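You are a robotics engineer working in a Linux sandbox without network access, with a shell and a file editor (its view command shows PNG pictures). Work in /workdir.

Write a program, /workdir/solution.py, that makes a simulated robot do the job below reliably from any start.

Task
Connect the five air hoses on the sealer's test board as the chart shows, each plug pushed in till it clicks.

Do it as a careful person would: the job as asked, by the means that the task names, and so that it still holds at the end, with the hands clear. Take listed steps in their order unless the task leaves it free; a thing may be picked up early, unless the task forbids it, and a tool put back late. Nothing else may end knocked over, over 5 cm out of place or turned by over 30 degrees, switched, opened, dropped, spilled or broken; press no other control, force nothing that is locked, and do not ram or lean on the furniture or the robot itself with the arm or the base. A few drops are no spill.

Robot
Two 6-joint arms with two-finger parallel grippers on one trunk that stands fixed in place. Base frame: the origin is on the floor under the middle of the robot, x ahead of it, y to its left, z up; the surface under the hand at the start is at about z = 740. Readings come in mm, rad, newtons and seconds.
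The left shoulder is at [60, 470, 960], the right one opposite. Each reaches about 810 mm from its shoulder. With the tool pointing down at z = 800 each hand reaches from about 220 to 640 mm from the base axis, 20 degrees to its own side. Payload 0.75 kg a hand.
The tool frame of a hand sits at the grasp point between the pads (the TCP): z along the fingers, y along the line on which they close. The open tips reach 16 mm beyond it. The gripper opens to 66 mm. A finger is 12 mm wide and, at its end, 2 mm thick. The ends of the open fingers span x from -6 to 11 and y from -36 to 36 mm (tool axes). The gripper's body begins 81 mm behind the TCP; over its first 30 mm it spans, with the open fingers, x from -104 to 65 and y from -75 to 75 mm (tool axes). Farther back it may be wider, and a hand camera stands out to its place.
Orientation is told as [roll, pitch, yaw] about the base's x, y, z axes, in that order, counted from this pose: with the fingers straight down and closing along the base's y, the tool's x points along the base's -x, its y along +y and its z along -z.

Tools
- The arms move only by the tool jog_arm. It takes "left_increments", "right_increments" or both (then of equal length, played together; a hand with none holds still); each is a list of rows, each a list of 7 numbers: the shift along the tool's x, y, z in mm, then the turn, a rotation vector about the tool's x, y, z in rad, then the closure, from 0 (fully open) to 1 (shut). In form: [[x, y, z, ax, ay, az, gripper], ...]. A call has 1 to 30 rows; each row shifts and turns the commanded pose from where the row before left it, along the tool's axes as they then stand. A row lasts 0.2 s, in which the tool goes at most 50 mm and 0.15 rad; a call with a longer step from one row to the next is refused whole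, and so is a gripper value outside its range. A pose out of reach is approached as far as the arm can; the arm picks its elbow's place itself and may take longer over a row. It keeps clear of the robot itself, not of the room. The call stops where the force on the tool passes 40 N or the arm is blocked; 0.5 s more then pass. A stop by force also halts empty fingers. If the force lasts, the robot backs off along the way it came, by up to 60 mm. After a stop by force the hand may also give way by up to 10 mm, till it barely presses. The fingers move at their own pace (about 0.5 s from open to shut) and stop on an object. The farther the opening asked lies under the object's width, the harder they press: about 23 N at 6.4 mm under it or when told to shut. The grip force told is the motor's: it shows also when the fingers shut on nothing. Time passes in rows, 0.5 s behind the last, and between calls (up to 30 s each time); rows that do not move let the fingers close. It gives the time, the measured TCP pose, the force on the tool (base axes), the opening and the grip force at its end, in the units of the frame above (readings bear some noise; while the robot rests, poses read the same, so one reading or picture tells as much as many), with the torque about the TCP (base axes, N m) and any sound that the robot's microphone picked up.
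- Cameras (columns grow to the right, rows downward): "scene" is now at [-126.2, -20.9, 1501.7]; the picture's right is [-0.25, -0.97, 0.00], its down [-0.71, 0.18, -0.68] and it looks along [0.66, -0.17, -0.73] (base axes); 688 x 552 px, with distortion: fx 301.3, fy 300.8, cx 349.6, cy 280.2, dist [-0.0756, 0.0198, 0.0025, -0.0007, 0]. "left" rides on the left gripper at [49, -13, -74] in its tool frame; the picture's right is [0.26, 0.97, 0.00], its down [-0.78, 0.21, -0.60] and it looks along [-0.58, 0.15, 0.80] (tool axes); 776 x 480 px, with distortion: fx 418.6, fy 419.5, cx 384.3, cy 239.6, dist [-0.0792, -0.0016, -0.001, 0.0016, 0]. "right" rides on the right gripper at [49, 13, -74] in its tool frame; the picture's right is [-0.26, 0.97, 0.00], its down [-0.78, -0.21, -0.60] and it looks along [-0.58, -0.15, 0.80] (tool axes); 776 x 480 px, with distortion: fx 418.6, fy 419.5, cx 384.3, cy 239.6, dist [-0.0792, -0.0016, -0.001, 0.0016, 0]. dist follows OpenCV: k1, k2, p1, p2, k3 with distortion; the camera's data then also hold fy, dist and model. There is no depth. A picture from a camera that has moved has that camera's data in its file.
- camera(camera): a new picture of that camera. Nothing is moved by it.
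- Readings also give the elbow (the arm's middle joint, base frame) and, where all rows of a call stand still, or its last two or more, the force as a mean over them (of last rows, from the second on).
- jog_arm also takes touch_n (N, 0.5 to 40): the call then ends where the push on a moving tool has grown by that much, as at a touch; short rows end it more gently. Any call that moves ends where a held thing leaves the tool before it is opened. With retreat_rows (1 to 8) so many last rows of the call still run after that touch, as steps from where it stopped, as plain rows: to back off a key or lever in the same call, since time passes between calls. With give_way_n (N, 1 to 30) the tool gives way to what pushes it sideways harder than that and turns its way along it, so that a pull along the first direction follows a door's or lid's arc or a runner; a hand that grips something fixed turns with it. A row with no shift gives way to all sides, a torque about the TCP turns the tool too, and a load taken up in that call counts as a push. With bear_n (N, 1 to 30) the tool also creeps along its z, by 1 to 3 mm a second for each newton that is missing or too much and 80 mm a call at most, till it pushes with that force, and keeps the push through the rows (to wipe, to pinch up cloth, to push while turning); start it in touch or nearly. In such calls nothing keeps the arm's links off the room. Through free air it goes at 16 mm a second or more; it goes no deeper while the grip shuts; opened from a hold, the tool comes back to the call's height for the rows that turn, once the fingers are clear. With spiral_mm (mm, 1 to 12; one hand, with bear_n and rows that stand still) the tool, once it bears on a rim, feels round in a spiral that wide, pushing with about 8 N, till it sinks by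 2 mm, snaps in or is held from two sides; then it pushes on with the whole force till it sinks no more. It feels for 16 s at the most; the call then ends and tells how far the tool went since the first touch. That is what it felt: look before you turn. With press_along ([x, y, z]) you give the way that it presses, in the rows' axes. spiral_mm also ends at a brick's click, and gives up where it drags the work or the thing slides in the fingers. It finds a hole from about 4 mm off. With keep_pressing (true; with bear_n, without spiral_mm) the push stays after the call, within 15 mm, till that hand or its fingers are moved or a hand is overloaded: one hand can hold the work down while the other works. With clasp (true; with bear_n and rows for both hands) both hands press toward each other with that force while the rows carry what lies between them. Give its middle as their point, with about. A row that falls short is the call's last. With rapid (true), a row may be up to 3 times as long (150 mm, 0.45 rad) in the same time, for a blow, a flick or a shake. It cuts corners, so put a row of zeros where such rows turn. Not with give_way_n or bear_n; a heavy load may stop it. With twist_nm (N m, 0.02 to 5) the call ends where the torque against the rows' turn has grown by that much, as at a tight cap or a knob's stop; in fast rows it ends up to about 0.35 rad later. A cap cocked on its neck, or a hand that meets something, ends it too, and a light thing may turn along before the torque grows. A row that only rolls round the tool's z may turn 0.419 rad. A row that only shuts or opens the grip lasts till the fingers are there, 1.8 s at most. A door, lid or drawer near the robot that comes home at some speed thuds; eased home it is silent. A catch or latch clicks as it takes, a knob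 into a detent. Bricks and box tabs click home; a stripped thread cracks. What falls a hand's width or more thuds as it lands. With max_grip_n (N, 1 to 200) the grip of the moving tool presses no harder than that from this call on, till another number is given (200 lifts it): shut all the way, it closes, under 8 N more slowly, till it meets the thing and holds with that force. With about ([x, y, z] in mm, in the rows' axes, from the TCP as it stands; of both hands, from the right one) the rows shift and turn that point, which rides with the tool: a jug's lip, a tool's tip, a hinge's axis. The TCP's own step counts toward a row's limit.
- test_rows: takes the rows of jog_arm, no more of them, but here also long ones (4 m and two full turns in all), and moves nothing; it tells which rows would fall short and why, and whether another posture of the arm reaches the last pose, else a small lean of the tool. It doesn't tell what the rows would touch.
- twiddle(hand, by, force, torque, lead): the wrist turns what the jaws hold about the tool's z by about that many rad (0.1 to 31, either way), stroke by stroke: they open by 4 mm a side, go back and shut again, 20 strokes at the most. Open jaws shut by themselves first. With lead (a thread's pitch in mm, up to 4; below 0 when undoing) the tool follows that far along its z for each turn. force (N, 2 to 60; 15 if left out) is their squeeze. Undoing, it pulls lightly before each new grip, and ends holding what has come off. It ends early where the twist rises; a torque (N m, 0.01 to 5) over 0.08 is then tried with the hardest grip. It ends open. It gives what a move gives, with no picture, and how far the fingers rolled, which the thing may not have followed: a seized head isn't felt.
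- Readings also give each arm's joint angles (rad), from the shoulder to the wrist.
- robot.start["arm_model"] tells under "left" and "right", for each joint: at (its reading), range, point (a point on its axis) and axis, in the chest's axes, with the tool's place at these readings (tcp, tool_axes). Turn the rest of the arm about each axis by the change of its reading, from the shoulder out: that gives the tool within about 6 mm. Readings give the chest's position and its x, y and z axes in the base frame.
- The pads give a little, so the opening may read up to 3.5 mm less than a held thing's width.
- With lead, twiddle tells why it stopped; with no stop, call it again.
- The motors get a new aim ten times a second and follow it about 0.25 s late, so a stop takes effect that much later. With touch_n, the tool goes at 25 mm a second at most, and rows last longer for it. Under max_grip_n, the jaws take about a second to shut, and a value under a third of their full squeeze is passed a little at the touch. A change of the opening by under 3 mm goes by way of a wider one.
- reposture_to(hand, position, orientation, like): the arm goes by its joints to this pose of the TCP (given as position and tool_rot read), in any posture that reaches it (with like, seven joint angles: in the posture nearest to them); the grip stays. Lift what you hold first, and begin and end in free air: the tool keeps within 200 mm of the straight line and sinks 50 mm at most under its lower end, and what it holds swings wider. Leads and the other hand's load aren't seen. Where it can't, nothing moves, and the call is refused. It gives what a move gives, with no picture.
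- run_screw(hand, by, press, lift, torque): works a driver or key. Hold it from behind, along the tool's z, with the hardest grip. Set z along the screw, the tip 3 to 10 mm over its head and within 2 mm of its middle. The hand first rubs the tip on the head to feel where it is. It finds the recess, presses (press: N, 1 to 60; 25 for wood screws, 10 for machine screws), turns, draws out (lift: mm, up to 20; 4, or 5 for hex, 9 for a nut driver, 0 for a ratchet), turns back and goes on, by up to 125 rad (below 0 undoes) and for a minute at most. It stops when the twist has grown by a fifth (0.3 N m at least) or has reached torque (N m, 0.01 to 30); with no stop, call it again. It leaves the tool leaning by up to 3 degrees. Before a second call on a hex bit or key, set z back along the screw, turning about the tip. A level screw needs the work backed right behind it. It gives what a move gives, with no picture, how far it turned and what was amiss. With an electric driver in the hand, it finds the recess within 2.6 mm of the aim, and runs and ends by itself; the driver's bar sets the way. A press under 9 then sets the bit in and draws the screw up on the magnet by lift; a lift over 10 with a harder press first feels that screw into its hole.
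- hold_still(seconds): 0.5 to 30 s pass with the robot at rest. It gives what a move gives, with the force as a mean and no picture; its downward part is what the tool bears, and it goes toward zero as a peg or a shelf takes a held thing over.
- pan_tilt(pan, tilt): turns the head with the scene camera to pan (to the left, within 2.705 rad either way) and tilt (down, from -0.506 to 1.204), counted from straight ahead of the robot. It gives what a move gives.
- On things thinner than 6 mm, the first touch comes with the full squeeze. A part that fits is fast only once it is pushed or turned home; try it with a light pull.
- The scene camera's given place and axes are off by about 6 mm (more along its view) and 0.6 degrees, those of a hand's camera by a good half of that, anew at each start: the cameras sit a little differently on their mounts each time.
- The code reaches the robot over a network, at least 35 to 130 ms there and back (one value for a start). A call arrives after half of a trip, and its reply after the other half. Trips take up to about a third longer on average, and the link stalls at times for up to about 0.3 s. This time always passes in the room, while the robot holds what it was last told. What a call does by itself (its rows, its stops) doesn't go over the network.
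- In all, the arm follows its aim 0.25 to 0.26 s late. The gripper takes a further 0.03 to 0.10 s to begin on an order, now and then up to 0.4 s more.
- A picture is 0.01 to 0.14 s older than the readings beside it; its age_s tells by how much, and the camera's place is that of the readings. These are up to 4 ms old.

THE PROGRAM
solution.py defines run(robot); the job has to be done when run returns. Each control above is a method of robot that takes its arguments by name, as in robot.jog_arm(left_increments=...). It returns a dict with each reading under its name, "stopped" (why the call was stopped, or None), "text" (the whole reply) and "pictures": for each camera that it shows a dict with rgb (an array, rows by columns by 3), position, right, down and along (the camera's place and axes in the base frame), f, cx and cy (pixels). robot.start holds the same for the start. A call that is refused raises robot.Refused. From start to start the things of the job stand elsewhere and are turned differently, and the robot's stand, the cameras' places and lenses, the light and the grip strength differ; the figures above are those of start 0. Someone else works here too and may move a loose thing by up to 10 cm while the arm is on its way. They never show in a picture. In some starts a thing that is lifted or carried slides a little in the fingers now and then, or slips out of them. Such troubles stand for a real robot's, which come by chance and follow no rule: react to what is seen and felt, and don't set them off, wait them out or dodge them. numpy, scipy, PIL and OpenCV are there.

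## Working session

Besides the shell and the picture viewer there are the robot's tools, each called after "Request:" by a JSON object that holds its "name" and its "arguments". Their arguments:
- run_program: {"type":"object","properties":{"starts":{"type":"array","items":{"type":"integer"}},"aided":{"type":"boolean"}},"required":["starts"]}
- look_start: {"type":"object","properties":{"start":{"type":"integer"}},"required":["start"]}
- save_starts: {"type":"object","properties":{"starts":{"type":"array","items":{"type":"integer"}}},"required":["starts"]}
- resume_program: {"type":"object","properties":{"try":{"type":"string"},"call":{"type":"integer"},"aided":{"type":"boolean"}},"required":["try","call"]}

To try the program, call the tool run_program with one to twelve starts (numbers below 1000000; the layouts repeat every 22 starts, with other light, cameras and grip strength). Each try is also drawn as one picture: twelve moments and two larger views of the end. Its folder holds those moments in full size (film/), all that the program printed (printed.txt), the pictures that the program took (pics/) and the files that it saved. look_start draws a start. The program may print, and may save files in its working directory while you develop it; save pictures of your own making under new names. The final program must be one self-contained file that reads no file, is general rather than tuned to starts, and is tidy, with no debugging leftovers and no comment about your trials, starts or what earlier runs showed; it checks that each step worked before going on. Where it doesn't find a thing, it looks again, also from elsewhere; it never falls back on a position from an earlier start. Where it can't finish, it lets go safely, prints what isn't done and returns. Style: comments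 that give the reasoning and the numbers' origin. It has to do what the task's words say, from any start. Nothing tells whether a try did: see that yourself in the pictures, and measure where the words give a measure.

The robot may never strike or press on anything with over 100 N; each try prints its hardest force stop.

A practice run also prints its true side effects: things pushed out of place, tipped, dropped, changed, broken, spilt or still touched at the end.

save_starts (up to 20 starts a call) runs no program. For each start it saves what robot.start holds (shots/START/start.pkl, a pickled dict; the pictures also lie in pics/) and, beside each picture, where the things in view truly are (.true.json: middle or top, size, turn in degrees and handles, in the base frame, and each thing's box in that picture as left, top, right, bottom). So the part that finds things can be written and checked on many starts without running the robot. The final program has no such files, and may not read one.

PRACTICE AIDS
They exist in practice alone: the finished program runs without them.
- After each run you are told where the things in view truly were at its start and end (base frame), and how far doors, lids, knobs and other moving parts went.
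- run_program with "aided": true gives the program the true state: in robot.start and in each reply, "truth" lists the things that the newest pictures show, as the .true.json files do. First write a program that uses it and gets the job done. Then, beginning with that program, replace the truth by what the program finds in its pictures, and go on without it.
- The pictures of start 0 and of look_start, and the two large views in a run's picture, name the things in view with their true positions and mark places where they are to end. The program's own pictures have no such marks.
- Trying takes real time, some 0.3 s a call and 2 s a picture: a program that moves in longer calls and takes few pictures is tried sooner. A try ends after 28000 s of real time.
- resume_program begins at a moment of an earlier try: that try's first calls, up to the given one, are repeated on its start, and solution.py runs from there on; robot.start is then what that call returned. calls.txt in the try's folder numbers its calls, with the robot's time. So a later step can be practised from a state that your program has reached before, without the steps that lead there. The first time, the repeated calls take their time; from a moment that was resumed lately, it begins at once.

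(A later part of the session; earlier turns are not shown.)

Request:
{"name": "run_program", "arguments": {"starts": [190883,2784,7889,302206,310897,239354,240257,417336,452449,286988,777677]}}

```text
start 190883: the program ran to its end; ended at 650 s after 429 calls; force stops 0; side effects: none; picture: runs/025_start190883/film.png
truly, at the start (base frame, mm): black air hose middle [335.0, -231.0, 744.0]; black hose plug middle [351.0, -84.0, 747.0], turned 109.0 degrees; black hose plug middle [318.0, -378.0, 747.0], turned 67.0 degrees; blue air hose middle [312.0, 111.0, 743.0]; blue hose plug middle [326.0, 288.0, 747.0], turned 95.0 degrees; blue hose plug middle [296.0, -67.0, 747.0], turned 118.0 degrees; red air hose middle [308.0, -421.0, 743.0]; red hose plug middle [256.0, -251.0, 747.0], turned 125.0 degrees; red hose plug middle [361.0, -591.0, 747.0], turned 127.0 degrees; yellow air hose middle [239.0, 36.0, 743.0]; yellow hose plug middle [268.0, 211.0, 747.0], turned 104.0 degrees; green air hose middle [368.0, -435.0, 744.0]; green hose plug middle [307.0, -268.0, 747.0], turned -75.0 degrees; green hose plug middle [433.0, -601.0, 747.0], turned 125.0 degrees
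truly, at the end (base frame, mm): black air hose middle [508.0, -129.0, 872.0]; black hose plug middle [445.0, -130.0, 797.0], turned 2.0 degrees; black hose plug middle [545.0, -160.0, 803.0], turned -100.0 degrees; blue air hose middle [511.0, -5.0, 882.0]; blue hose plug middle [520.0, 50.0, 803.0], turned -4.0 degrees; blue hose plug middle [445.0, -50.0, 797.0], turned 178.0 degrees; red air hose middle [470.0, -13.0, 834.0]; red hose plug middle [445.0, -90.0, 797.0], turned -3.0 degrees; red hose plug middle [519.0, 100.0, 803.0], turned -165.0 degrees; yellow air hose middle [512.0, -256.0, 866.0]; yellow hose plug middle [521.0, -360.0, 803.0], turned 62.0 degrees; yellow hose plug middle [445.0, -170.0, 797.0], turned 161.0 degrees; green air hose middle [521.0, -233.0, 859.0]; green hose plug middle [520.0, -310.0, 803.0], turned 70.0 degrees; green hose plug middle [445.0, -210.0, 797.0], turned -127.0 degrees
All five hoses are connected.

start 2784: the program ran to its end; ended at 681 s after 451 calls; force stops 0; side effects: none; picture: runs/025_start2784/film.png
truly, at the start (base frame, mm): black air hose middle [369.0, 0.0, 744.0]; black hose plug middle [365.0, 148.0, 747.0], turned 114.0 degrees; black hose plug middle [373.0, -148.0, 747.0], turned 101.0 degrees; blue air hose middle [358.0, 210.0, 743.0]; blue hose plug middle [365.0, 388.0, 747.0], turned 98.0 degrees; blue hose plug middle [350.0, 33.0, 747.0], turned 119.0 degrees; red air hose middle [267.0, -260.0, 743.0]; red hose plug middle [272.0, -82.0, 747.0], turned 106.0 degrees; red hose plug middle [263.0, -438.0, 747.0], turned 108.0 degrees; yellow air hose middle [265.0, 212.0, 743.0]; yellow hose plug middle [266.0, 390.0, 747.0], turned 114.0 degrees; yellow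 hose plug middle [265.0, 34.0, 747.0], turned 101.0 degrees; green air hose middle [360.0, -207.0, 743.0]; green hose plug middle [357.0, -29.0, 747.0], turned 105.0 degrees; green hose plug middle [363.0, -385.0, 747.0], turned 108.0 degrees
truly, at the end (base frame, mm): black air hose middle [555.0, -16.0, 864.0]; black hose plug middle [595.0, -60.0, 803.0], turned 140.0 degrees; black hose plug middle [495.0, -30.0, 797.0], turned 177.0 degrees; blue air hose middle [564.0, 93.0, 881.0]; blue hose plug middle [570.0, 150.0, 803.0], turned 13.0 degrees; blue hose plug middle [495.0, 50.0, 797.0], turned 178.0 degrees; red air hose middle [521.0, 85.0, 840.0]; red hose plug middle [570.0, 200.0, 803.0], turned 86.0 degrees; red hose plug middle [495.0, 10.0, 797.0], turned 177.0 degrees; yellow air hose middle [556.0, -158.0, 872.0]; yellow hose plug middle [570.0, -260.0, 803.0], turned 18.0 degrees; yellow hose plug middle [495.0, -70.0, 797.0], turned 179.0 degrees; green air hose middle [566.0, -152.0, 878.0]; green hose plug middle [495.0, -110.0, 797.0], turned 1.0 degrees; green hose plug middle [570.0, -210.0, 803.0], turned 173.0 degrees
All five hoses are connected.

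start 7889: the program ran to its end; ended at 647 s after 416 calls; force stops 0; side effects: none; picture: runs/025_start7889/film.png
truly, at the start (base frame, mm): black air hose middle [396.0, -159.0, 744.0]; black hose plug middle [388.0, -11.0, 747.0], turned 118.0 degrees; black hose plug middle [404.0, -306.0, 747.0], turned 103.0 degrees; blue air hose middle [361.0, 66.0, 743.0]; blue hose plug middle [361.0, 244.0, 747.0], turned 90.0 degrees; blue hose plug middle [363.0, -112.0, 747.0], turned 115.0 degrees; red air hose middle [366.0, -414.0, 743.0]; red hose plug middle [311.0, -245.0, 747.0], turned 126.0 degrees; red hose plug middle [423.0, -583.0, 747.0], turned 128.0 degrees; yellow air hose middle [379.0, 136.0, 745.0]; yellow hose plug middle [427.0, 304.0, 747.0], turned -3.0 degrees; yellow hose plug middle [308.0, -27.0, 747.0], turned 162.0 degrees; green air hose middle [317.0, -340.0, 743.0]; green hose plug middle [263.0, -170.0, 747.0], turned 122.0 degrees; green hose plug middle [371.0, -509.0, 747.0], turned 124.0 degrees
truly, at the end (base frame, mm): black air hose middle [557.0, -133.0, 875.0]; black hose plug middle [495.0, -130.0, 797.0], turned -3.0 degrees; black hose plug middle [595.0, -160.0, 803.0], turned -117.0 degrees; blue air hose middle [562.0, -9.0, 881.0]; blue hose plug middle [569.0, 50.0, 803.0], turned -32.0 degrees; blue hose plug middle [495.0, -50.0, 797.0], turned 170.0 degrees; red air hose middle [520.0, -14.0, 834.0]; red hose plug middle [495.0, -90.0, 797.0], turned -3.0 degrees; red hose plug middle [570.0, 100.0, 803.0], turned -142.0 degrees; yellow air hose middle [555.0, -262.0, 873.0]; yellow hose plug middle [570.0, -360.0, 803.0], turned -4.0 degrees; yellow hose plug middle [495.0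, -170.0, 797.0], turned 179.0 degrees; green air hose middle [563.0, -264.0, 879.0]; green hose plug middle [495.0, -210.0, 797.0], turned 2.0 degrees; green hose plug middle [570.0, -310.0, 803.0], turned 163.0 degrees
All five hoses are connected.

start 302206: the program ran to its end; ended at 777 s after 526 calls; force stops 0; side effects: none; picture: runs/025_start302206/film.png
truly, at the start (base frame, mm): black air hose middle [397.0, -66.0, 744.0]; black hose plug middle [386.0, 82.0, 747.0], turned 119.0 degrees; black hose plug middle [408.0, -214.0, 747.0], turned 104.0 degrees; blue air hose middle [327.0, 170.0, 743.0]; blue hose plug middle [321.0, 348.0, 747.0], turned 102.0 degrees; blue hose plug middle [333.0, -7.0, 747.0], turned 125.0 degrees; red air hose middle [275.0, -353.0, 743.0]; red hose plug middle [282.0, -176.0, 747.0], turned 106.0 degrees; red hose plug middle [269.0, -531.0, 747.0], turned 108.0 degrees; yellow air hose middle [292.0, 156.0, 743.0]; yellow hose plug middle [282.0, 334.0, 747.0], turned 117.0 degrees; yellow hose plug middle [302.0, -22.0, 747.0], turned 105.0 degrees; green air hose middle [350.0, -304.0, 743.0]; green hose plug middle [342.0, -126.0, 747.0], turned 107.0 degrees; green hose plug middle [358.0, -482.0, 747.0], turned 109.0 degrees
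truly, at the end (base frame, mm): black air hose middle [556.0, -65.0, 861.0]; black hose plug middle [595.0, -110.0, 803.0], turned 146.0 degrees; black hose plug middle [495.0, -80.0, 797.0], turned 176.0 degrees; blue air hose middle [563.0, 40.0, 881.0]; blue hose plug middle [570.0, 100.0, 803.0], turned -18.0 degrees; blue hose plug middle [495.0, 0.0, 797.0], turned -178.0 degrees; red air hose middle [522.0, 38.0, 831.0]; red hose plug middle [571.0, 150.0, 804.0], turned 88.0 degrees; red hose plug middle [495.0, -40.0, 797.0], turned 178.0 degrees; yellow air hose middle [556.0, -211.0, 872.0]; yellow hose plug middle [570.0, -310.0, 803.0], turned 2.0 degrees; yellow hose plug middle [494.0, -120.0, 797.0], turned 179.0 degrees; green air hose middle [566.0, -201.0, 878.0]; green hose plug middle [495.0, -160.0, 797.0], turned -2.0 degrees; green hose plug middle [570.0, -260.0, 803.0], turned -169.0 degrees
All five hoses are connected.

start 310897: the program ran to its end; ended at 665 s after 428 calls; force stops 0; side effects: none; picture: runs/025_start310897/film.png
truly, at the start (base frame, mm): black air hose middle [315.0, 109.0, 744.0]; black hose plug middle [311.0, 257.0, 747.0], turned 117.0 degrees; black hose plug middle [319.0, -39.0, 747.0], turned 101.0 degrees; blue air hose middle [279.0, 266.0, 743.0]; blue hose plug middle [274.0, 444.0, 747.0], turned 101.0 degrees; blue hose plug middle [284.0, 88.0, 747.0], turned 124.0 degrees; red air hose middle [241.0, -180.0, 743.0]; red hose plug middle [257.0, -3.0, 747.0], turned 103.0 degrees; red hose plug middle [226.0, -358.0, 747.0], turned 105.0 degrees; yellow hose plug middle [220.0, 351.0, 747.0], turned 113.0 degrees; green air hose middle [307.0, -152.0, 743.0];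 green hose plug middle [292.0, 26.0, 747.0], turned 109.0 degrees; green hose plug middle [323.0, -329.0, 747.0], turned 112.0 degrees; air line chart middle [747.0, 83.0, 873.0], turned -86.0 degrees
truly, at the end (base frame, mm): black air hose middle [504.0, 74.0, 873.0]; black hose plug middle [545.0, 40.0, 803.0], turned 100.0 degrees; black hose plug middle [445.0, 70.0, 797.0], turned -160.0 degrees; blue air hose middle [515.0, 190.0, 877.0]; blue hose plug middle [520.0, 250.0, 803.0], turned 19.0 degrees; blue hose plug middle [445.0, 150.0, 797.0], turned -180.0 degrees; red air hose middle [507.0, 197.0, 871.0]; red hose plug middle [445.0, 110.0, 797.0], turned 0.0 degrees; red hose plug middle [520.0, 300.0, 803.0], turned 161.0 degrees; yellow air hose middle [508.0, -58.0, 872.0]; yellow hose plug middle [521.0, -160.0, 803.0], turned 31.0 degrees; yellow hose plug middle [445.0, 30.0, 797.0], turned 162.0 degrees; green air hose middle [516.0, -54.0, 878.0]; green hose plug middle [445.0, -10.0, 797.0], turned 1.0 degrees; green hose plug middle [520.0, -110.0, 803.0], turned -162.0 degrees
All five hoses are connected.

start 239354: the program ran to its end; ended at 715 s after 454 calls; force stops 0; side effects: none; picture: runs/025_start239354/film.png
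truly, at the start (base frame, mm): black air hose middle [351.0, -142.0, 744.0]; black hose plug middle [346.0, 6.0, 747.0], turned 119.0 degrees; black hose plug middle [356.0, -290.0, 747.0], turned 87.0 degrees; blue air hose middle [332.0, 119.0, 743.0]; blue hose plug middle [348.0, 296.0, 747.0], turned 94.0 degrees; blue hose plug middle [315.0, -58.0, 747.0], turned 118.0 degrees; red air hose middle [262.0, -383.0, 743.0]; red hose plug middle [341.0, -226.0, 747.0], turned 36.0 degrees; red hose plug middle [234.0, -553.0, 747.0], turned 141.0 degrees; yellow air hose middle [259.0, 203.0, 743.0]; yellow hose plug middle [287.0, 379.0, 747.0], turned 105.0 degrees; yellow hose plug middle [231.0, 27.0, 747.0], turned 92.0 degrees; green air hose middle [293.0, -297.0, 745.0]; green hose plug middle [256.0, -123.0, 747.0], turned 143.0 degrees; green hose plug middle [326.0, -472.0, 747.0], turned 81.0 degrees
truly, at the end (base frame, mm): black air hose middle [507.0, -89.0, 876.0]; black hose plug middle [445.0, -80.0, 797.0], turned -1.0 degrees; black hose plug middle [545.0, -110.0, 803.0], turned -140.0 degrees; blue air hose middle [511.0, 44.0, 882.0]; blue hose plug middle [520.0, 100.0, 803.0], turned 0.0 degrees; blue hose plug middle [445.0, 0.0, 797.0], turned 178.0 degrees; red air hose middle [472.0, 37.0, 834.0]; red hose plug middle [445.0, -40.0, 797.0], turned 2.0 degrees; red hose plug middle [520.0, 150.0, 803.0], turned -161.0 degrees; yellow air hose middle [506.0, -210.0, 872.0]; yellow hose plug middle [520.0, -310.0, 803.0], turned 24.0 degrees; yellow hose plug middle [445.0, -120.0, 797.0], turned 160.0 degrees; green air hose middle [515.0, -198.0, 878.0]; green hose plug middle [445.0, -160.0, 797.0], turned -3.0 degrees; green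 hose plug middle [520.0, -260.0, 803.0], turned 178.0 degrees
A view is left out: the left arm was stopped: stopped in row 3 (left hand): the arm was blocked; the commanded pose is now the measured one
A view is left out: the left arm was stopped: stopped in row 26 (left hand): the arm was blocked; the commanded pose is now the measured one
A view is left out: the left arm was stopped: stopped in row 28 (left hand): the arm was blocked; the commanded pose is now the measured one
All five hoses are connected.

start 240257: the program ran to its end; ended at 652 s after 427 calls; force stops 0; side effects: none; picture: runs/025_start240257/film.png
truly, at the start (base frame, mm): black air hose middle [377.0, -160.0, 744.0]; black hose plug middle [383.0, -12.0, 747.0], turned 113.0 degrees; black hose plug middle [372.0, -308.0, 747.0], turned 98.0 degrees; blue air hose middle [384.0, 185.0, 743.0]; blue hose plug middle [423.0, 359.0, 747.0], turned 87.0 degrees; blue hose plug middle [343.0, 12.0, 747.0], turned 110.0 degrees; red air hose middle [346.0, -310.0, 743.0]; red hose plug middle [296.0, -140.0, 747.0], turned 96.0 degrees; red hose plug middle [394.0, -481.0, 747.0], turned 107.0 degrees; yellow air hose middle [324.0, 120.0, 743.0]; yellow hose plug middle [370.0, 292.0, 747.0], turned 99.0 degrees; yellow hose plug middle [278.0, -52.0, 747.0], turned 86.0 degrees; green air hose middle [321.0, -317.0, 745.0]; green hose plug middle [356.0, -143.0, 747.0], turned 172.0 degrees; green hose plug middle [310.0, -492.0, 747.0], turned 8.0 degrees
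truly, at the end (base frame, mm): black air hose middle [557.0, -79.0, 873.0]; black hose plug middle [495.0, -80.0, 797.0], turned -3.0 degrees; black hose plug middle [595.0, -110.0, 803.0], turned -105.0 degrees; blue air hose middle [562.0, 49.0, 882.0]; blue hose plug middle [570.0, 100.0, 803.0], turned 14.0 degrees; blue hose plug middle [495.0, 0.0, 797.0], turned 176.0 degrees; red air hose middle [522.0, 38.0, 832.0]; red hose plug middle [571.0, 150.0, 803.0], turned 52.0 degrees; red hose plug middle [495.0, -40.0, 797.0], turned 176.0 degrees; yellow air hose middle [556.0, -210.0, 873.0]; yellow hose plug middle [571.0, -310.0, 803.0], turned 18.0 degrees; yellow hose plug middle [495.0, -120.0, 797.0], turned 180.0 degrees; green air hose middle [565.0, -203.0, 879.0]; green hose plug middle [495.0, -160.0, 797.0], turned 38.0 degrees; green hose plug middle [570.0, -260.0, 803.0], turned 167.0 degrees
All five hoses are connected.

start 417336: the program ran to its end; ended at 697 s after 431 calls; force stops 0; side effects: none; picture: runs/025_start417336/film.png
truly, at the start (base frame, mm): black air hose middle [348.0, -54.0, 744.0]; black hose plug middle [357.0, 93.0, 747.0], turned 112.0 degrees; black hose plug middle [339.0, -202.0, 747.0], turned 96.0 degrees; blue air hose middle [304.0, 219.0, 743.0]; blue hose plug middle [300.0, 397.0, 747.0], turned 101.0 degrees; blue hose plug middle [307.0, 41.0, 747.0], turned 124.0 degrees; red air hose middle [303.0, -284.0, 744.0]; red hose plug middle [248.0, -115.0, 747.0], turned 13.0 degrees; red hose plug middle [351.0, -454.0, 747.0], turned -173.0 degrees; yellow air hose middle [216.0, 170.0, 743.0]; yellow hose plug middle [222.0, -8.0, 747.0], turned 104.0 degrees; green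 air hose middle [301.0, -279.0, 744.0]; green hose plug middle [291.0, -103.0, 747.0], turned 12.0 degrees; green hose plug middle [309.0, -456.0, 747.0], turned -169.0 degrees; air line chart middle [723.0, -52.0, 873.0], turned -85.0 degrees
truly, at the end (base frame, mm): black air hose middle [505.0, -20.0, 869.0]; black hose plug middle [545.0, -59.0, 803.0], turned 130.0 degrees; black hose plug middle [445.0, -30.0, 797.0], turned 177.0 degrees; blue air hose middle [516.0, 92.0, 878.0]; blue hose plug middle [520.0, 150.0, 803.0], turned -39.0 degrees; blue hose plug middle [445.0, 50.0, 797.0], turned -178.0 degrees; red air hose middle [470.0, 85.0, 840.0]; red hose plug middle [520.0, 200.0, 803.0], turned 177.0 degrees; red hose plug middle [445.0, 10.0, 797.0], turned 87.0 degrees; yellow air hose middle [509.0, -157.0, 869.0]; yellow hose plug middle [520.0, -260.0, 803.0], turned 39.0 degrees; yellow hose plug middle [445.0, -70.0, 797.0], turned 162.0 degrees; green air hose middle [518.0, -150.0, 875.0]; green hose plug middle [445.0, -110.0, 797.0], turned 16.0 degrees; green hose plug middle [520.0, -210.0, 803.0], turned -167.0 degrees
All five hoses are connected.

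start 452449: the program ran to its end; ended at 698 s after 440 calls; force stops 0; side effects: none; picture: runs/025_start452449/film.png
truly, at the start (base frame, mm): black air hose middle [345.0, -71.0, 744.0]; black hose plug middle [381.0, 73.0, 747.0], turned 25.0 degrees; black hose plug middle [302.0, -212.0, 747.0], turned 164.0 degrees; blue air hose middle [354.0, 234.0, 743.0]; blue hose plug middle [362.0, 412.0, 747.0], turned 97.0 degrees; blue hose plug middle [346.0, 56.0, 747.0], turned 121.0 degrees; red air hose middle [292.0, -178.0, 743.0]; red hose plug middle [318.0, -2.0, 747.0], turned 97.0 degrees; red hose plug middle [268.0, -355.0, 747.0], turned 100.0 degrees; yellow air hose middle [281.0, 192.0, 743.0]; yellow hose plug middle [291.0, 370.0, 747.0], turned 111.0 degrees; yellow hose plug middle [271.0, 14.0, 747.0], turned 98.0 degrees; green air hose middle [341.0, -272.0, 744.0]; green hose plug middle [254.0, -120.0, 747.0], turned 37.0 degrees; green hose plug middle [390.0, -442.0, 747.0], turned -168.0 degrees
truly, at the end (base frame, mm): black air hose middle [555.0, -34.0, 876.0]; black hose plug middle [495.0, -30.0, 797.0], turned 1.0 degrees; black hose plug middle [595.0, -60.0, 803.0], turned -122.0 degrees; blue air hose middle [566.0, 92.0, 877.0]; blue hose plug middle [570.0, 150.0, 803.0], turned -16.0 degrees; blue hose plug middle [495.0, 50.0, 797.0], turned 177.0 degrees; red air hose middle [557.0, 99.0, 871.0]; red hose plug middle [495.0, 10.0, 797.0], turned -15.0 degrees; red hose plug middle [570.0, 200.0, 803.0], turned 165.0 degrees; yellow air hose middle [562.0, -156.0, 866.0]; yellow hose plug middle [571.0, -260.0, 803.0], turned 50.0 degrees; yellow hose plug middle [495.0, -70.0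, 797.0], turned 179.0 degrees; green air hose middle [571.0, -130.0, 850.0]; green hose plug middle [570.0, -210.0, 803.0], turned 164.0 degrees; green hose plug middle [495.0, -110.0, 797.0], turned -179.0 degrees
All five hoses are connected.

start 286988: the program ran to its end; ended at 670 s after 423 calls; force stops 0; side effects: none; picture: runs/025_start286988/film.png
truly, at the start (base frame, mm): black air hose middle [452.0, -95.0, 744.0]; black hose plug middle [447.0, 53.0, 747.0], turned 117.0 degrees; black hose plug middle [459.0, -243.0, 747.0], turned 106.0 degrees; blue air hose middle [437.0, 111.0, 743.0]; blue hose plug middle [503.0, 274.0, 747.0], turned 43.0 degrees; blue hose plug middle [399.0, -62.0, 747.0], turned 101.0 degrees; red air hose middle [346.0, -362.0, 743.0]; red hose plug middle [347.0, -184.0, 747.0], turned 108.0 degrees; red hose plug middle [345.0, -540.0, 747.0], turned 110.0 degrees; yellow air hose middle [328.0, 55.0, 743.0]; yellow hose plug middle [318.0, 233.0, 747.0], turned 117.0 degrees; yellow hose plug middle [338.0, -123.0, 747.0], turned 105.0 degrees; green air hose middle [446.0, -365.0, 743.0]; green hose plug middle [400.0, -193.0, 747.0], turned 125.0 degrees; green hose plug middle [503.0, -532.0, 747.0], turned 140.0 degrees
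truly, at the end (base frame, mm): black air hose middle [603.0, -123.0, 871.0]; black hose plug middle [645.0, -160.0, 803.0], turned 136.0 degrees; black hose plug middle [545.0, -130.0, 797.0], turned 176.0 degrees; blue air hose middle [613.0, -8.0, 880.0]; blue hose plug middle [619.0, 50.0, 803.0], turned -18.0 degrees; blue hose plug middle [545.0, -50.0, 797.0], turned 159.0 degrees; red air hose middle [569.0, -11.0, 831.0]; red hose plug middle [545.0, -90.0, 797.0], turned -3.0 degrees; red hose plug middle [620.0, 100.0, 803.0], turned -160.0 degrees; yellow air hose middle [609.0, -257.0, 869.0]; yellow hose plug middle [620.0, -360.0, 803.0], turned 20.0 degrees; yellow hose plug middle [545.0, -170.0, 797.0], turned 178.0 degrees; green air hose middle [618.0, -250.0, 875.0]; green hose plug middle [545.0, -210.0, 797.0], turned 0.0 degrees; green hose plug middle [620.0, -310.0, 803.0], turned -163.0 degrees
All five hoses are connected.

start 777677: the program ran to its end; ended at 748 s after 465 calls; force stops 0; side effects: none; picture: runs/025_start777677/film.png
truly, at the start (base frame, mm): black air hose middle [355.0, -5.0, 744.0]; black hose plug middle [358.0, 143.0, 747.0], turned 114.0 degrees; black hose plug middle [352.0, -153.0, 747.0], turned 99.0 degrees; blue air hose middle [255.0, 113.0, 745.0]; blue hose plug middle [313.0, 276.0, 747.0], turned 156.0 degrees; blue hose plug middle [281.0, -49.0, 747.0], turned 34.0 degrees; red air hose middle [229.0, -320.0, 743.0]; red hose plug middle [234.0, -143.0, 747.0], turned 107.0 degrees; red hose plug middle [226.0, -498.0, 747.0], turned 109.0 degrees; yellow air hose middle [283.0, 173.0, 743.0]; yellow hose plug middle [254.0, 347.0, 747.0], turned 87.0 degrees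; yellow hose plug middle [314.0, 0.0, 747.0], turned 77.0 degrees; green air hose middle [335.0, -377.0, 743.0]; green hose plug middle [292.0, -204.0, 747.0], turned 118.0 degrees; green hose plug middle [379.0, -549.0, 747.0], turned 121.0 degrees; air line chart middle [722.0, -50.0, 873.0], turned -92.0 degrees
truly, at the end (base frame, mm): black air hose middle [507.0, -72.0, 868.0]; black hose plug middle [545.0, -110.0, 803.0], turned 112.0 degrees; black hose plug middle [445.0, -80.0, 797.0], turned 177.0 degrees; blue air hose middle [519.0, 23.0, 863.0]; blue hose plug middle [445.0, 0.0, 797.0], turned -30.0 degrees; blue hose plug middle [520.0, 100.0, 803.0], turned 88.0 degrees; red air hose middle [470.0, 36.0, 838.0]; red hose plug middle [445.0, -40.0, 797.0], turned 17.0 degrees; red hose plug middle [520.0, 150.0, 803.0], turned 160.0 degrees; yellow air hose middle [505.0, -211.0, 872.0]; yellow hose plug middle [520.0, -310.0, 803.0], turned -1.0 degrees; yellow hose plug middle [445.0, -120.0, 797.0], turned 180.0 degrees; green air hose middle [516.0, -201.0, 878.0]; green hose plug middle [445.0, -160.0, 797.0], turned 1.0 degrees; green hose plug middle [520.0, -260.0, 803.0], turned -156.0 degrees
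red hose to valve B: the right arm fell short
All five hoses are connected.
```

```bash
cd /workdir && cat runs/025_start239354/printed.txt; grep -n -i -E "block|stop" runs/025_start239354/calls.txt; head -70 runs/025_start239354/calls.txt | tr '\n' ';'; ls runs/025_start239354/pics | head -50 | tr '\n' ' '; cat dev/src/e_arm.py dev/src/d_kinematics.py
```

```text
A view is left out: the left arm was stopped: stopped in row 3 (left hand): the arm was blocked; the commanded pose is now the measured one
A view is left out: the left arm was stopped: stopped in row 26 (left hand): the arm was blocked; the commanded pose is now the measured one
A view is left out: the left arm was stopped: stopped in row 28 (left hand): the arm was blocked; the commanded pose is now the measured one
All five hoses are connected.
1 0.1 s camera;2 0.1 s camera;3 3.7 s jog_arm;4 4.5 s reposture_to;5 6.6 s jog_arm;6 7.4 s reposture_to;7 7.5 s camera;8 14.0 s jog_arm;9 14.0 s camera;10 19.8 s jog_arm;11 19.9 s camera;12 24.2 s jog_arm;13 24.2 s camera;14 26.2 s jog_arm;15 26.3 s camera;16 30.7 s jog_arm;17 30.8 s camera;18 33.5 s jog_arm;19 33.6 s camera;20 35.6 s jog_arm;21 35.6 s camera;22 40.9 s jog_arm;23 41.6 s reposture_to;24 44.5 s jog_arm;25 44.5 s camera;26 50.7 s jog_arm;27 50.8 s camera;28 54.2 s jog_arm;29 54.2 s camera;30 57.2 s jog_arm;31 57.2 s camera;32 61.7 s jog_arm;33 61.7 s camera;34 69.1 s jog_arm;35 70.1 s jog_arm;36 70.2 s camera;37 72.2 s jog_arm;38 72.2 s camera;39 77.3 s jog_arm;40 77.3 s camera;41 80.9 s jog_arm;42 81.0 s camera;43 88.9 s jog_arm;44 88.9 s camera;45 90.9 s jog_arm;46 90.9 s camera;47 92.1 s jog_arm;48 93.1 s jog_arm;49 94.0 s jog_arm;50 95.9 s jog_arm;51 97.5 s jog_arm;52 97.5 s camera;53 100.5 s jog_arm;54 100.5 s camera;55 105.9 s jog_arm;56 106.0 s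 camera;57 107.8 s jog_arm;58 108.8 s jog_arm;59 108.8 s camera;60 110.1 s jog_arm;61 110.9 s jog_arm;62 111.9 s jog_arm;63 112.6 s jog_arm;64 113.4 s jog_arm;65 114.1 s jog_arm;66 114.9 s jog_arm;67 115.6 s jog_arm;68 116.6 s jog_arm;69 117.5 s jog_arm;70 118.2 s jog_arm;000_left.json 000_left.png 000_right.json 000_right.png 000_scene.json 000_scene.png 001_left.json 001_left.png 002_right.json 002_right.png 008_scene.json 008_scene.png 011_left.json 011_left.png 014_left.json 014_left.png 016_left.json 016_left.png 019_left.json 019_left.png 021_left.json 021_left.png 024_left.json 024_left.png 026_left.json 026_left.png 031_right.json 031_right.png 034_right.json 034_right.png 036_right.json 036_right.png 039_right.json 039_right.png 041_right.json 041_right.png 045_right.json 045_right.png 047_right.json 047_right.png 050_right.json 050_right.png 052_right.json 052_right.png 055_right.json 055_right.png 057_right.json 057_right.png 064_right.json 064_right.png 
# Friction lets each joint rest anywhere between these leads of its aim over its
# angle (rad): the first shows after a move in its minus sense, the second after plus.
FRICTION_LEADS = 1e-3 * np.array([[-3.5, -35, -17, -9, -8, -6], [3.5, 3, 3, 5, 11, 5]])
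# N mm per rad of lead, measured by pressing the fingertips on the table.
STIFFNESS = 1e3 * np.array([200, 190, 330, 40, 120, 20])
ROW_MM, ROW_RAD = 45.0, 0.14   # a little under jog_arm's limits
FULL_OPENING = 66.0

# Standard deviations of what calibration finds: joint zeros, the arm's stand
# (tilt, shift), three link lengths and the camera's mount (turn, shift).
CALIBRATION_SPREAD = np.r_[np.array([2, 1.5, 1.5, 4, 2.5, 2.5]) * DEG, [0.2 * DEG] * 2, 9, 9, 3,
                           [1.0] * 3, [0.4 * DEG] * 3, 3, 3, 5]


class Mishap(Exception):
    """A step did not go as it should."""


class CutShort(Mishap):
    """The robot ended a move early, at a row that it could not reach."""


class Link:
    """The robot and its newest readings."""

    def __init__(self, robot):
        self.robot, self.readings = robot, robot.start

    def call(self, name, **arguments):
        try:
            self.readings = getattr(self.robot, name)(**arguments)
        except self.robot.Refused as refusal:
            raise Mishap(f"{name} was refused: {refusal}") from refusal
        return self.readings

    def picture(self, camera):
        return View(self.robot.camera(camera=camera)["pictures"][camera])


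class Arm:
    """One arm.  Joint angles are the motors'; poses are true ones, by the calibration."""

    def __init__(self, link, side):
        self.link, self.side = link, side
        self.errors = np.zeros(len(CALIBRATION_SPREAD))
        self.error_cov = np.diag(CALIBRATION_SPREAD ** 2)
        self.sightings = []
        self.leads = FRICTION_LEADS.copy()
        self.read()
        self.aim, self.aim_joints, self.aim_known = self.told_tool, self.joints, False
        self.jaws = FULL_OPENING
        self.hold = None   # the pose of a held plug in the tool frame
        self.told_mount = inverse(self.told_tool) @ link.picture(side).frame

    def read(self):
        readings = {key[len(self.side) + 1:]: value for key, value in self.link.readings.items()
                    if key.startswith(self.side + "_")}
        turn = Rotation.from_euler("xyz", readings["tool_rot"]).as_matrix()
        self.told_tool = pose(turn @ DOWN, readings["position"])
        self.opening = readings["gripper_width"]
        # The pose is read more finely than the joints are, so it corrects them.
        joints = np.delete(readings["joint angles"], 2)
        self.joints = joints + joint_step(self.side, joints, chain(self.side, joints)[0],
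                                          self.told_tool)

    # -- the calibrated model --

    def tool_at(self, joints, errors=None):
        errors = self.errors if errors is None else errors
        shoulder = SHOULDERS[self.side]
        tool = shifted(chain(self.side, joints + errors[:6], errors[11:14])[0], -shoulder)
        return pose(about(0, errors[6]) @ about(1, errors[7]), shoulder + errors[8:11]) @ tool

    def mount(self, errors=None):
        return self.told_mount @ nudge((self.errors if errors is None else errors)[14:])

    @property
    def tool(self):
        return self.tool_at(self.joints)

    def polish(self, joints, tool):
        """The joint angles, near the given ones, that give this pose exactly."""
        for _ in range(4):
            joints = joints + joint_step(self.side, joints + self.errors[:6],
                                         self.tool_at(joints), tool)
        return joints

    def postures(self, tool):
        """Joint angles within range that give this pose to a few mm, the nearest first."""
        found = [joints - self.errors[:6]
                 for joints in postures(self.side, shifted(tool, -self.errors[8:11]))]
        found = [q for q in found if np.all((q > JOINT_LOW) & (q < JOINT_HIGH))]
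        return sorted(found, key=lambda q: norm(q - self.joints))

    def slopes(self, predict):
        """How the pose predict(errors) is nudged by each of the errors."""
        now = predict(self.errors)
        steps = 1e-3 * np.diag(CALIBRATION_SPREAD)
        return np.array([step_between(now, predict(self.errors + step))
                         for step in steps]).T / steps.diagonal()

    def learn(self, predict, seen, cov):
        """Adds the sighting that predict(errors) is the pose `seen`, and solves anew."""
        self.sightings.append((predict, seen, np.linalg.inv(cov)))
        for _ in range(3):
            normal = np.diag(CALIBRATION_SPREAD ** -2.0)
            pull = -normal @ self.errors
            for model, measured, weight in self.sightings:
                rows, miss = self.slopes(model), step_between(model(self.errors), measured)
                normal = normal + rows.T @ weight @ rows
                pull = pull + rows.T @ weight @ miss
            self.error_cov = np.linalg.inv(normal)
            self.errors = self.errors + self.error_cov @ pull

    def look(self):
        """A picture from the hand's camera, placed by the calibration."""
        view = self.link.picture(self.side)
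        view.frame = self.tool @ self.mount()
        mask_fingers(view, self.mount(), self.opening)
        return view

    # -- moving --

    def take_aim(self):
        """Rows add to an aim that cannot be read; reposture_to sets it to a known pose."""
        self.aim_joints = self.joints + FRICTION_LEADS.mean(0)
        self.aim = chain(self.side, self.aim_joints)[0]
        turn = Rotation.from_matrix(self.aim[:3, :3] @ DOWN).as_euler("xyz")
        try:
            self.link.call("reposture_to", hand=self.side, position=self.aim[:3, 3].tolist(),
                           orientation=turn.tolist(), like=np.insert(self.joints, 2, 0).tolist())
            self.aim_known = True
        except Mishap:
            self.aim_known = False
        self.read()
        LOG('take_aim', self.side, self.aim_known, 1e3 * (self.aim_joints - self.joints))

    def send(self, aims, pace=1.0, openings=(), **options):
        """Leads the aim through these joint angles; gives what was heard meanwhile."""
        rows = []
        for goal in aims:
            start = self.aim_joints
            whole = step_between(self.aim, chain(self.side, goal)[0])
            count = max(norm(whole[:3]) / ROW_RAD, norm(whole[3:]) / ROW_MM,
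                        np.abs(goal - start).max() / 0.25, 0.01) / pace
            for share in np.linspace(0, 1, int(np.ceil(count)) + 1)[1:]:
                ahead = chain(self.side, start + share * (goal - start))[0]
                size = np.inf
                while size > 1.05:   # even steps of the joints may still make a row too long
                    step = step_between(self.aim, ahead)
                    size = max(norm(step[:3]) / ROW_RAD, norm(step[3:]) / ROW_MM, 1e-6)
                    step /= np.ceil(size / 1.05)
                    self.aim = self.aim @ nudge(step)
                    rows.append([*step[3:], *step[:3]])
            self.aim_joints = goal
        rows = [(*row, self.jaws) for row in rows] + [(0,) * 6 + (width,) for width in openings]
        rows = [[float(v) for v in (*row[:6], 1 - row[6] / FULL_OPENING)] for row in rows]
        heard = ""
        for first in range(0, len(rows), 30):
            options[self.side + "_increments"] = rows[first:first + 30]
            reply = self.link.call("jog_arm", **options)
            self.read()
            heard += str(reply.get("heard") or "")
            NOTE(reply)
            if reply["stopped"]:
                self.take_aim()
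                raise Mishap(f"the {self.side} arm was stopped: {reply['stopped']}")
            if "out of reach" in reply["text"]:
                self.take_aim()
                raise CutShort(f"the {self.side} arm fell short")
        return heard

    def lead_for(self, change, least):
        """The lead over friction for joints that are to move by `change`."""
        low, high = self.leads
        return (low + high) / 2 + (high - low) / 2 * np.clip(change / least, -1, 1)

    def follow(self, path, pace=1.0):
        """Moves through these joint angles, with the aim leading by what friction holds back."""
        before = [self.joints] + list(path[:-1])
        self.send([q + self.lead_for(q - last, 0.004) for q, last in zip(path, before)], pace)

    def set_jaws(self, *openings):
        """Takes the fingers through these openings; `jaws` is the one that later rows keep."""
        self.jaws = openings[-1]
        self.send([], openings=openings)

    def limit_grip(self, force):
        self.send([], openings=[self.jaws] * 2, max_grip_n=force)

    def straight(self, tool, start=None):
        """Joint angles along the straight way to a pose, as far as the joints' ranges go."""
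        path = [self.joints if start is None else start]
        first = self.tool_at(path[0])
        whole = step_between(first, tool)
        count = 1 + int(max(norm(whole[3:]) / 20, norm(whole[:3]) / 0.1))
        for share in np.linspace(0, 1, count + 1)[1:]:
            joints = self.polish(path[-1], blend(first, tool, share))
            path.append(np.clip(joints, JOINT_LOW - 0.08, JOINT_HIGH + 0.08))
        return path[1:]

    def creep(self, tool, push=None):
        """A short, exact move; in touch with something, `push` N bear straight down on it.

        An aim that is just set lower would push aslant, as the joints are unequally soft.
        Gives the push that the arm's lag shows afterwards, and what was heard."""
        start, goal = self.joints, self.polish(self.joints, tool)
        rows = jacobian(self.side, start + self.errors[:6], apply(tool, 11 * EZ))[3:]
        lever = np.maximum(norm(rows.T), 60)
        # A joint gets its whole lead when it has to move the fingertips by 0.3 mm or more.
        lead, per_newton = self.lead_for(goal - start, 0.3 / lever), -rows[2] / STIFFNESS
        heard = self.send([goal + lead + (push or 0) * per_newton], pace=0.15)
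        lag = self.aim_joints - self.joints
        if push is None:   # friction changes with the posture: learn it from joints that slid
            for joint in np.flatnonzero(np.abs(self.joints - start) * lever > 0.8):
                cell = int(self.joints[joint] > start[joint]), joint
                seen = FRICTION_LEADS[cell] + np.clip(lag[joint] - FRICTION_LEADS[cell], -0.02, 0.02)
                self.leads[cell] += 0.6 * (seen - self.leads[cell])
        return rows[2] @ (lag - lead) / (rows[2] @ per_newton), heard

# ---------------------------------------------------------------------------
# The arms.  Link lengths and joint ranges are those of robot.start["arm_model"].
# ---------------------------------------------------------------------------

SIDES = {"left": -1, "right": 1}   # the sense of waist, forearm roll and wrist roll
SHOULDERS = {"left": np.array([60.0, 470, 960]), "right": np.array([60.0, -470, 960])}
UPPER_ARM, FOREARM, HAND = np.array([59.5, 0, 300]), 300.0, 199.8
TOOL_AXES = np.array([[0, 0, 1.0], [0, 1, 0], [-1, 0, 0]])
DOWN = np.diag([-1.0, 1, -1])
# The joints' ranges, less 0.15 rad for their zero errors and for the lead over friction.
JOINT_LOW = np.array([-2.9, -1.65, 0.35, -2.9, -1.68, -2.9])
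JOINT_HIGH = np.array([2.9, 1.1, 2.95, 2.9, 2.05, 2.9])


def about(axis, angle):
    c, s = np.cos(angle), np.sin(angle)
    return np.array((((1, 0, 0), (0, c, -s), (0, s, c)), ((c, 0, s), (0, 1, 0), (-s, 0, c)),
                     ((c, -s, 0), (s, c, 0), (0, 0, 1)))[axis])


def chain(side, joints, stretch=(0, 0, 0)):
    """The tool's pose, and a point on each joint's axis with that axis."""
    sense, shoulder = SIDES[side], SHOULDERS[side]
    upper = about(2, sense * joints[0]) @ about(1, joints[1])
    fore = upper @ about(1, joints[2] - np.pi / 2)
    hand = fore @ about(0, sense * joints[3]) @ about(1, joints[4])
    elbow = shoulder + upper @ (UPPER_ARM + stretch[0] * EZ)
    wrist = elbow + fore[:, 0] * (FOREARM + stretch[1])
    tool = pose(hand @ about(0, sense * joints[5]) @ TOOL_AXES,
                wrist + hand[:, 0] * (HAND + stretch[2]))
    return (tool, np.array([shoulder, shoulder, elbow, wrist, wrist, wrist]),
            np.array([sense * EZ, upper[:, 1], upper[:, 1],
                      sense * fore[:, 0], hand[:, 1], sense * hand[:, 0]]))


def jacobian(side, joints, point):
    """Turn and shift (rows) of a point that rides on the tool, for each joint (columns)."""
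    _, points, axes = chain(side, joints)
    return np.vstack([axes.T, np.cross(axes, point - points).T])


def joint_step(side, joints, now, goal):
    """The small joint change that takes a frame on the tool from `now` to `goal`."""
    weight = np.array([100, 100, 100, 1, 1, 1])   # 0.01 rad counts as much as 1 mm
    rows = weight[:, None] * jacobian(side, joints, now[:3, 3])
    miss = weight * np.r_[rotvec(goal[:3, :3] @ now[:3, :3].T), goal[:3, 3] - now[:3, 3]]
    return np.linalg.solve(rows.T @ rows + 25 * np.eye(6), rows.T @ miss)


def postures(side, tool):
    """The elbow-up joint angles for a tool pose: wrist bent one way, and the other."""
    sense = SIDES[side]
    wrist = tool[:3, 3] - HAND * tool[:3, 2] - SHOULDERS[side]
    upper, kink = norm(UPPER_ARM), np.arctan2(UPPER_ARM[0], UPPER_ARM[2])
    cosine = (wrist @ wrist - upper ** 2 - FOREARM ** 2) / (2 * upper * FOREARM)
    if abs(cosine) >= 1:
        return []
    waist, bend = np.arctan2(wrist[1], wrist[0]), np.arccos(cosine)
    lean = (np.arctan2(norm(wrist[:2]), wrist[2])
            - np.arctan2(FOREARM * np.sin(bend), upper + FOREARM * cosine))
    rest = (about(2, waist) @ about(1, lean + bend - np.pi / 2)).T @ tool[:3, :3] @ TOOL_AXES.T
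    pitch = np.arccos(np.clip(rest[0, 0], -1, 1))
    roll, spin = np.arctan2(rest[1, 0], -rest[2, 0]), np.arctan2(rest[0, 1], rest[0, 2])
    return [np.array([sense * waist, lean - kink, bend + kink, sense * wrap(roll + flip),
                      -pitch if flip else pitch, sense * wrap(spin + flip)])
            for flip in (0, np.pi)]
```

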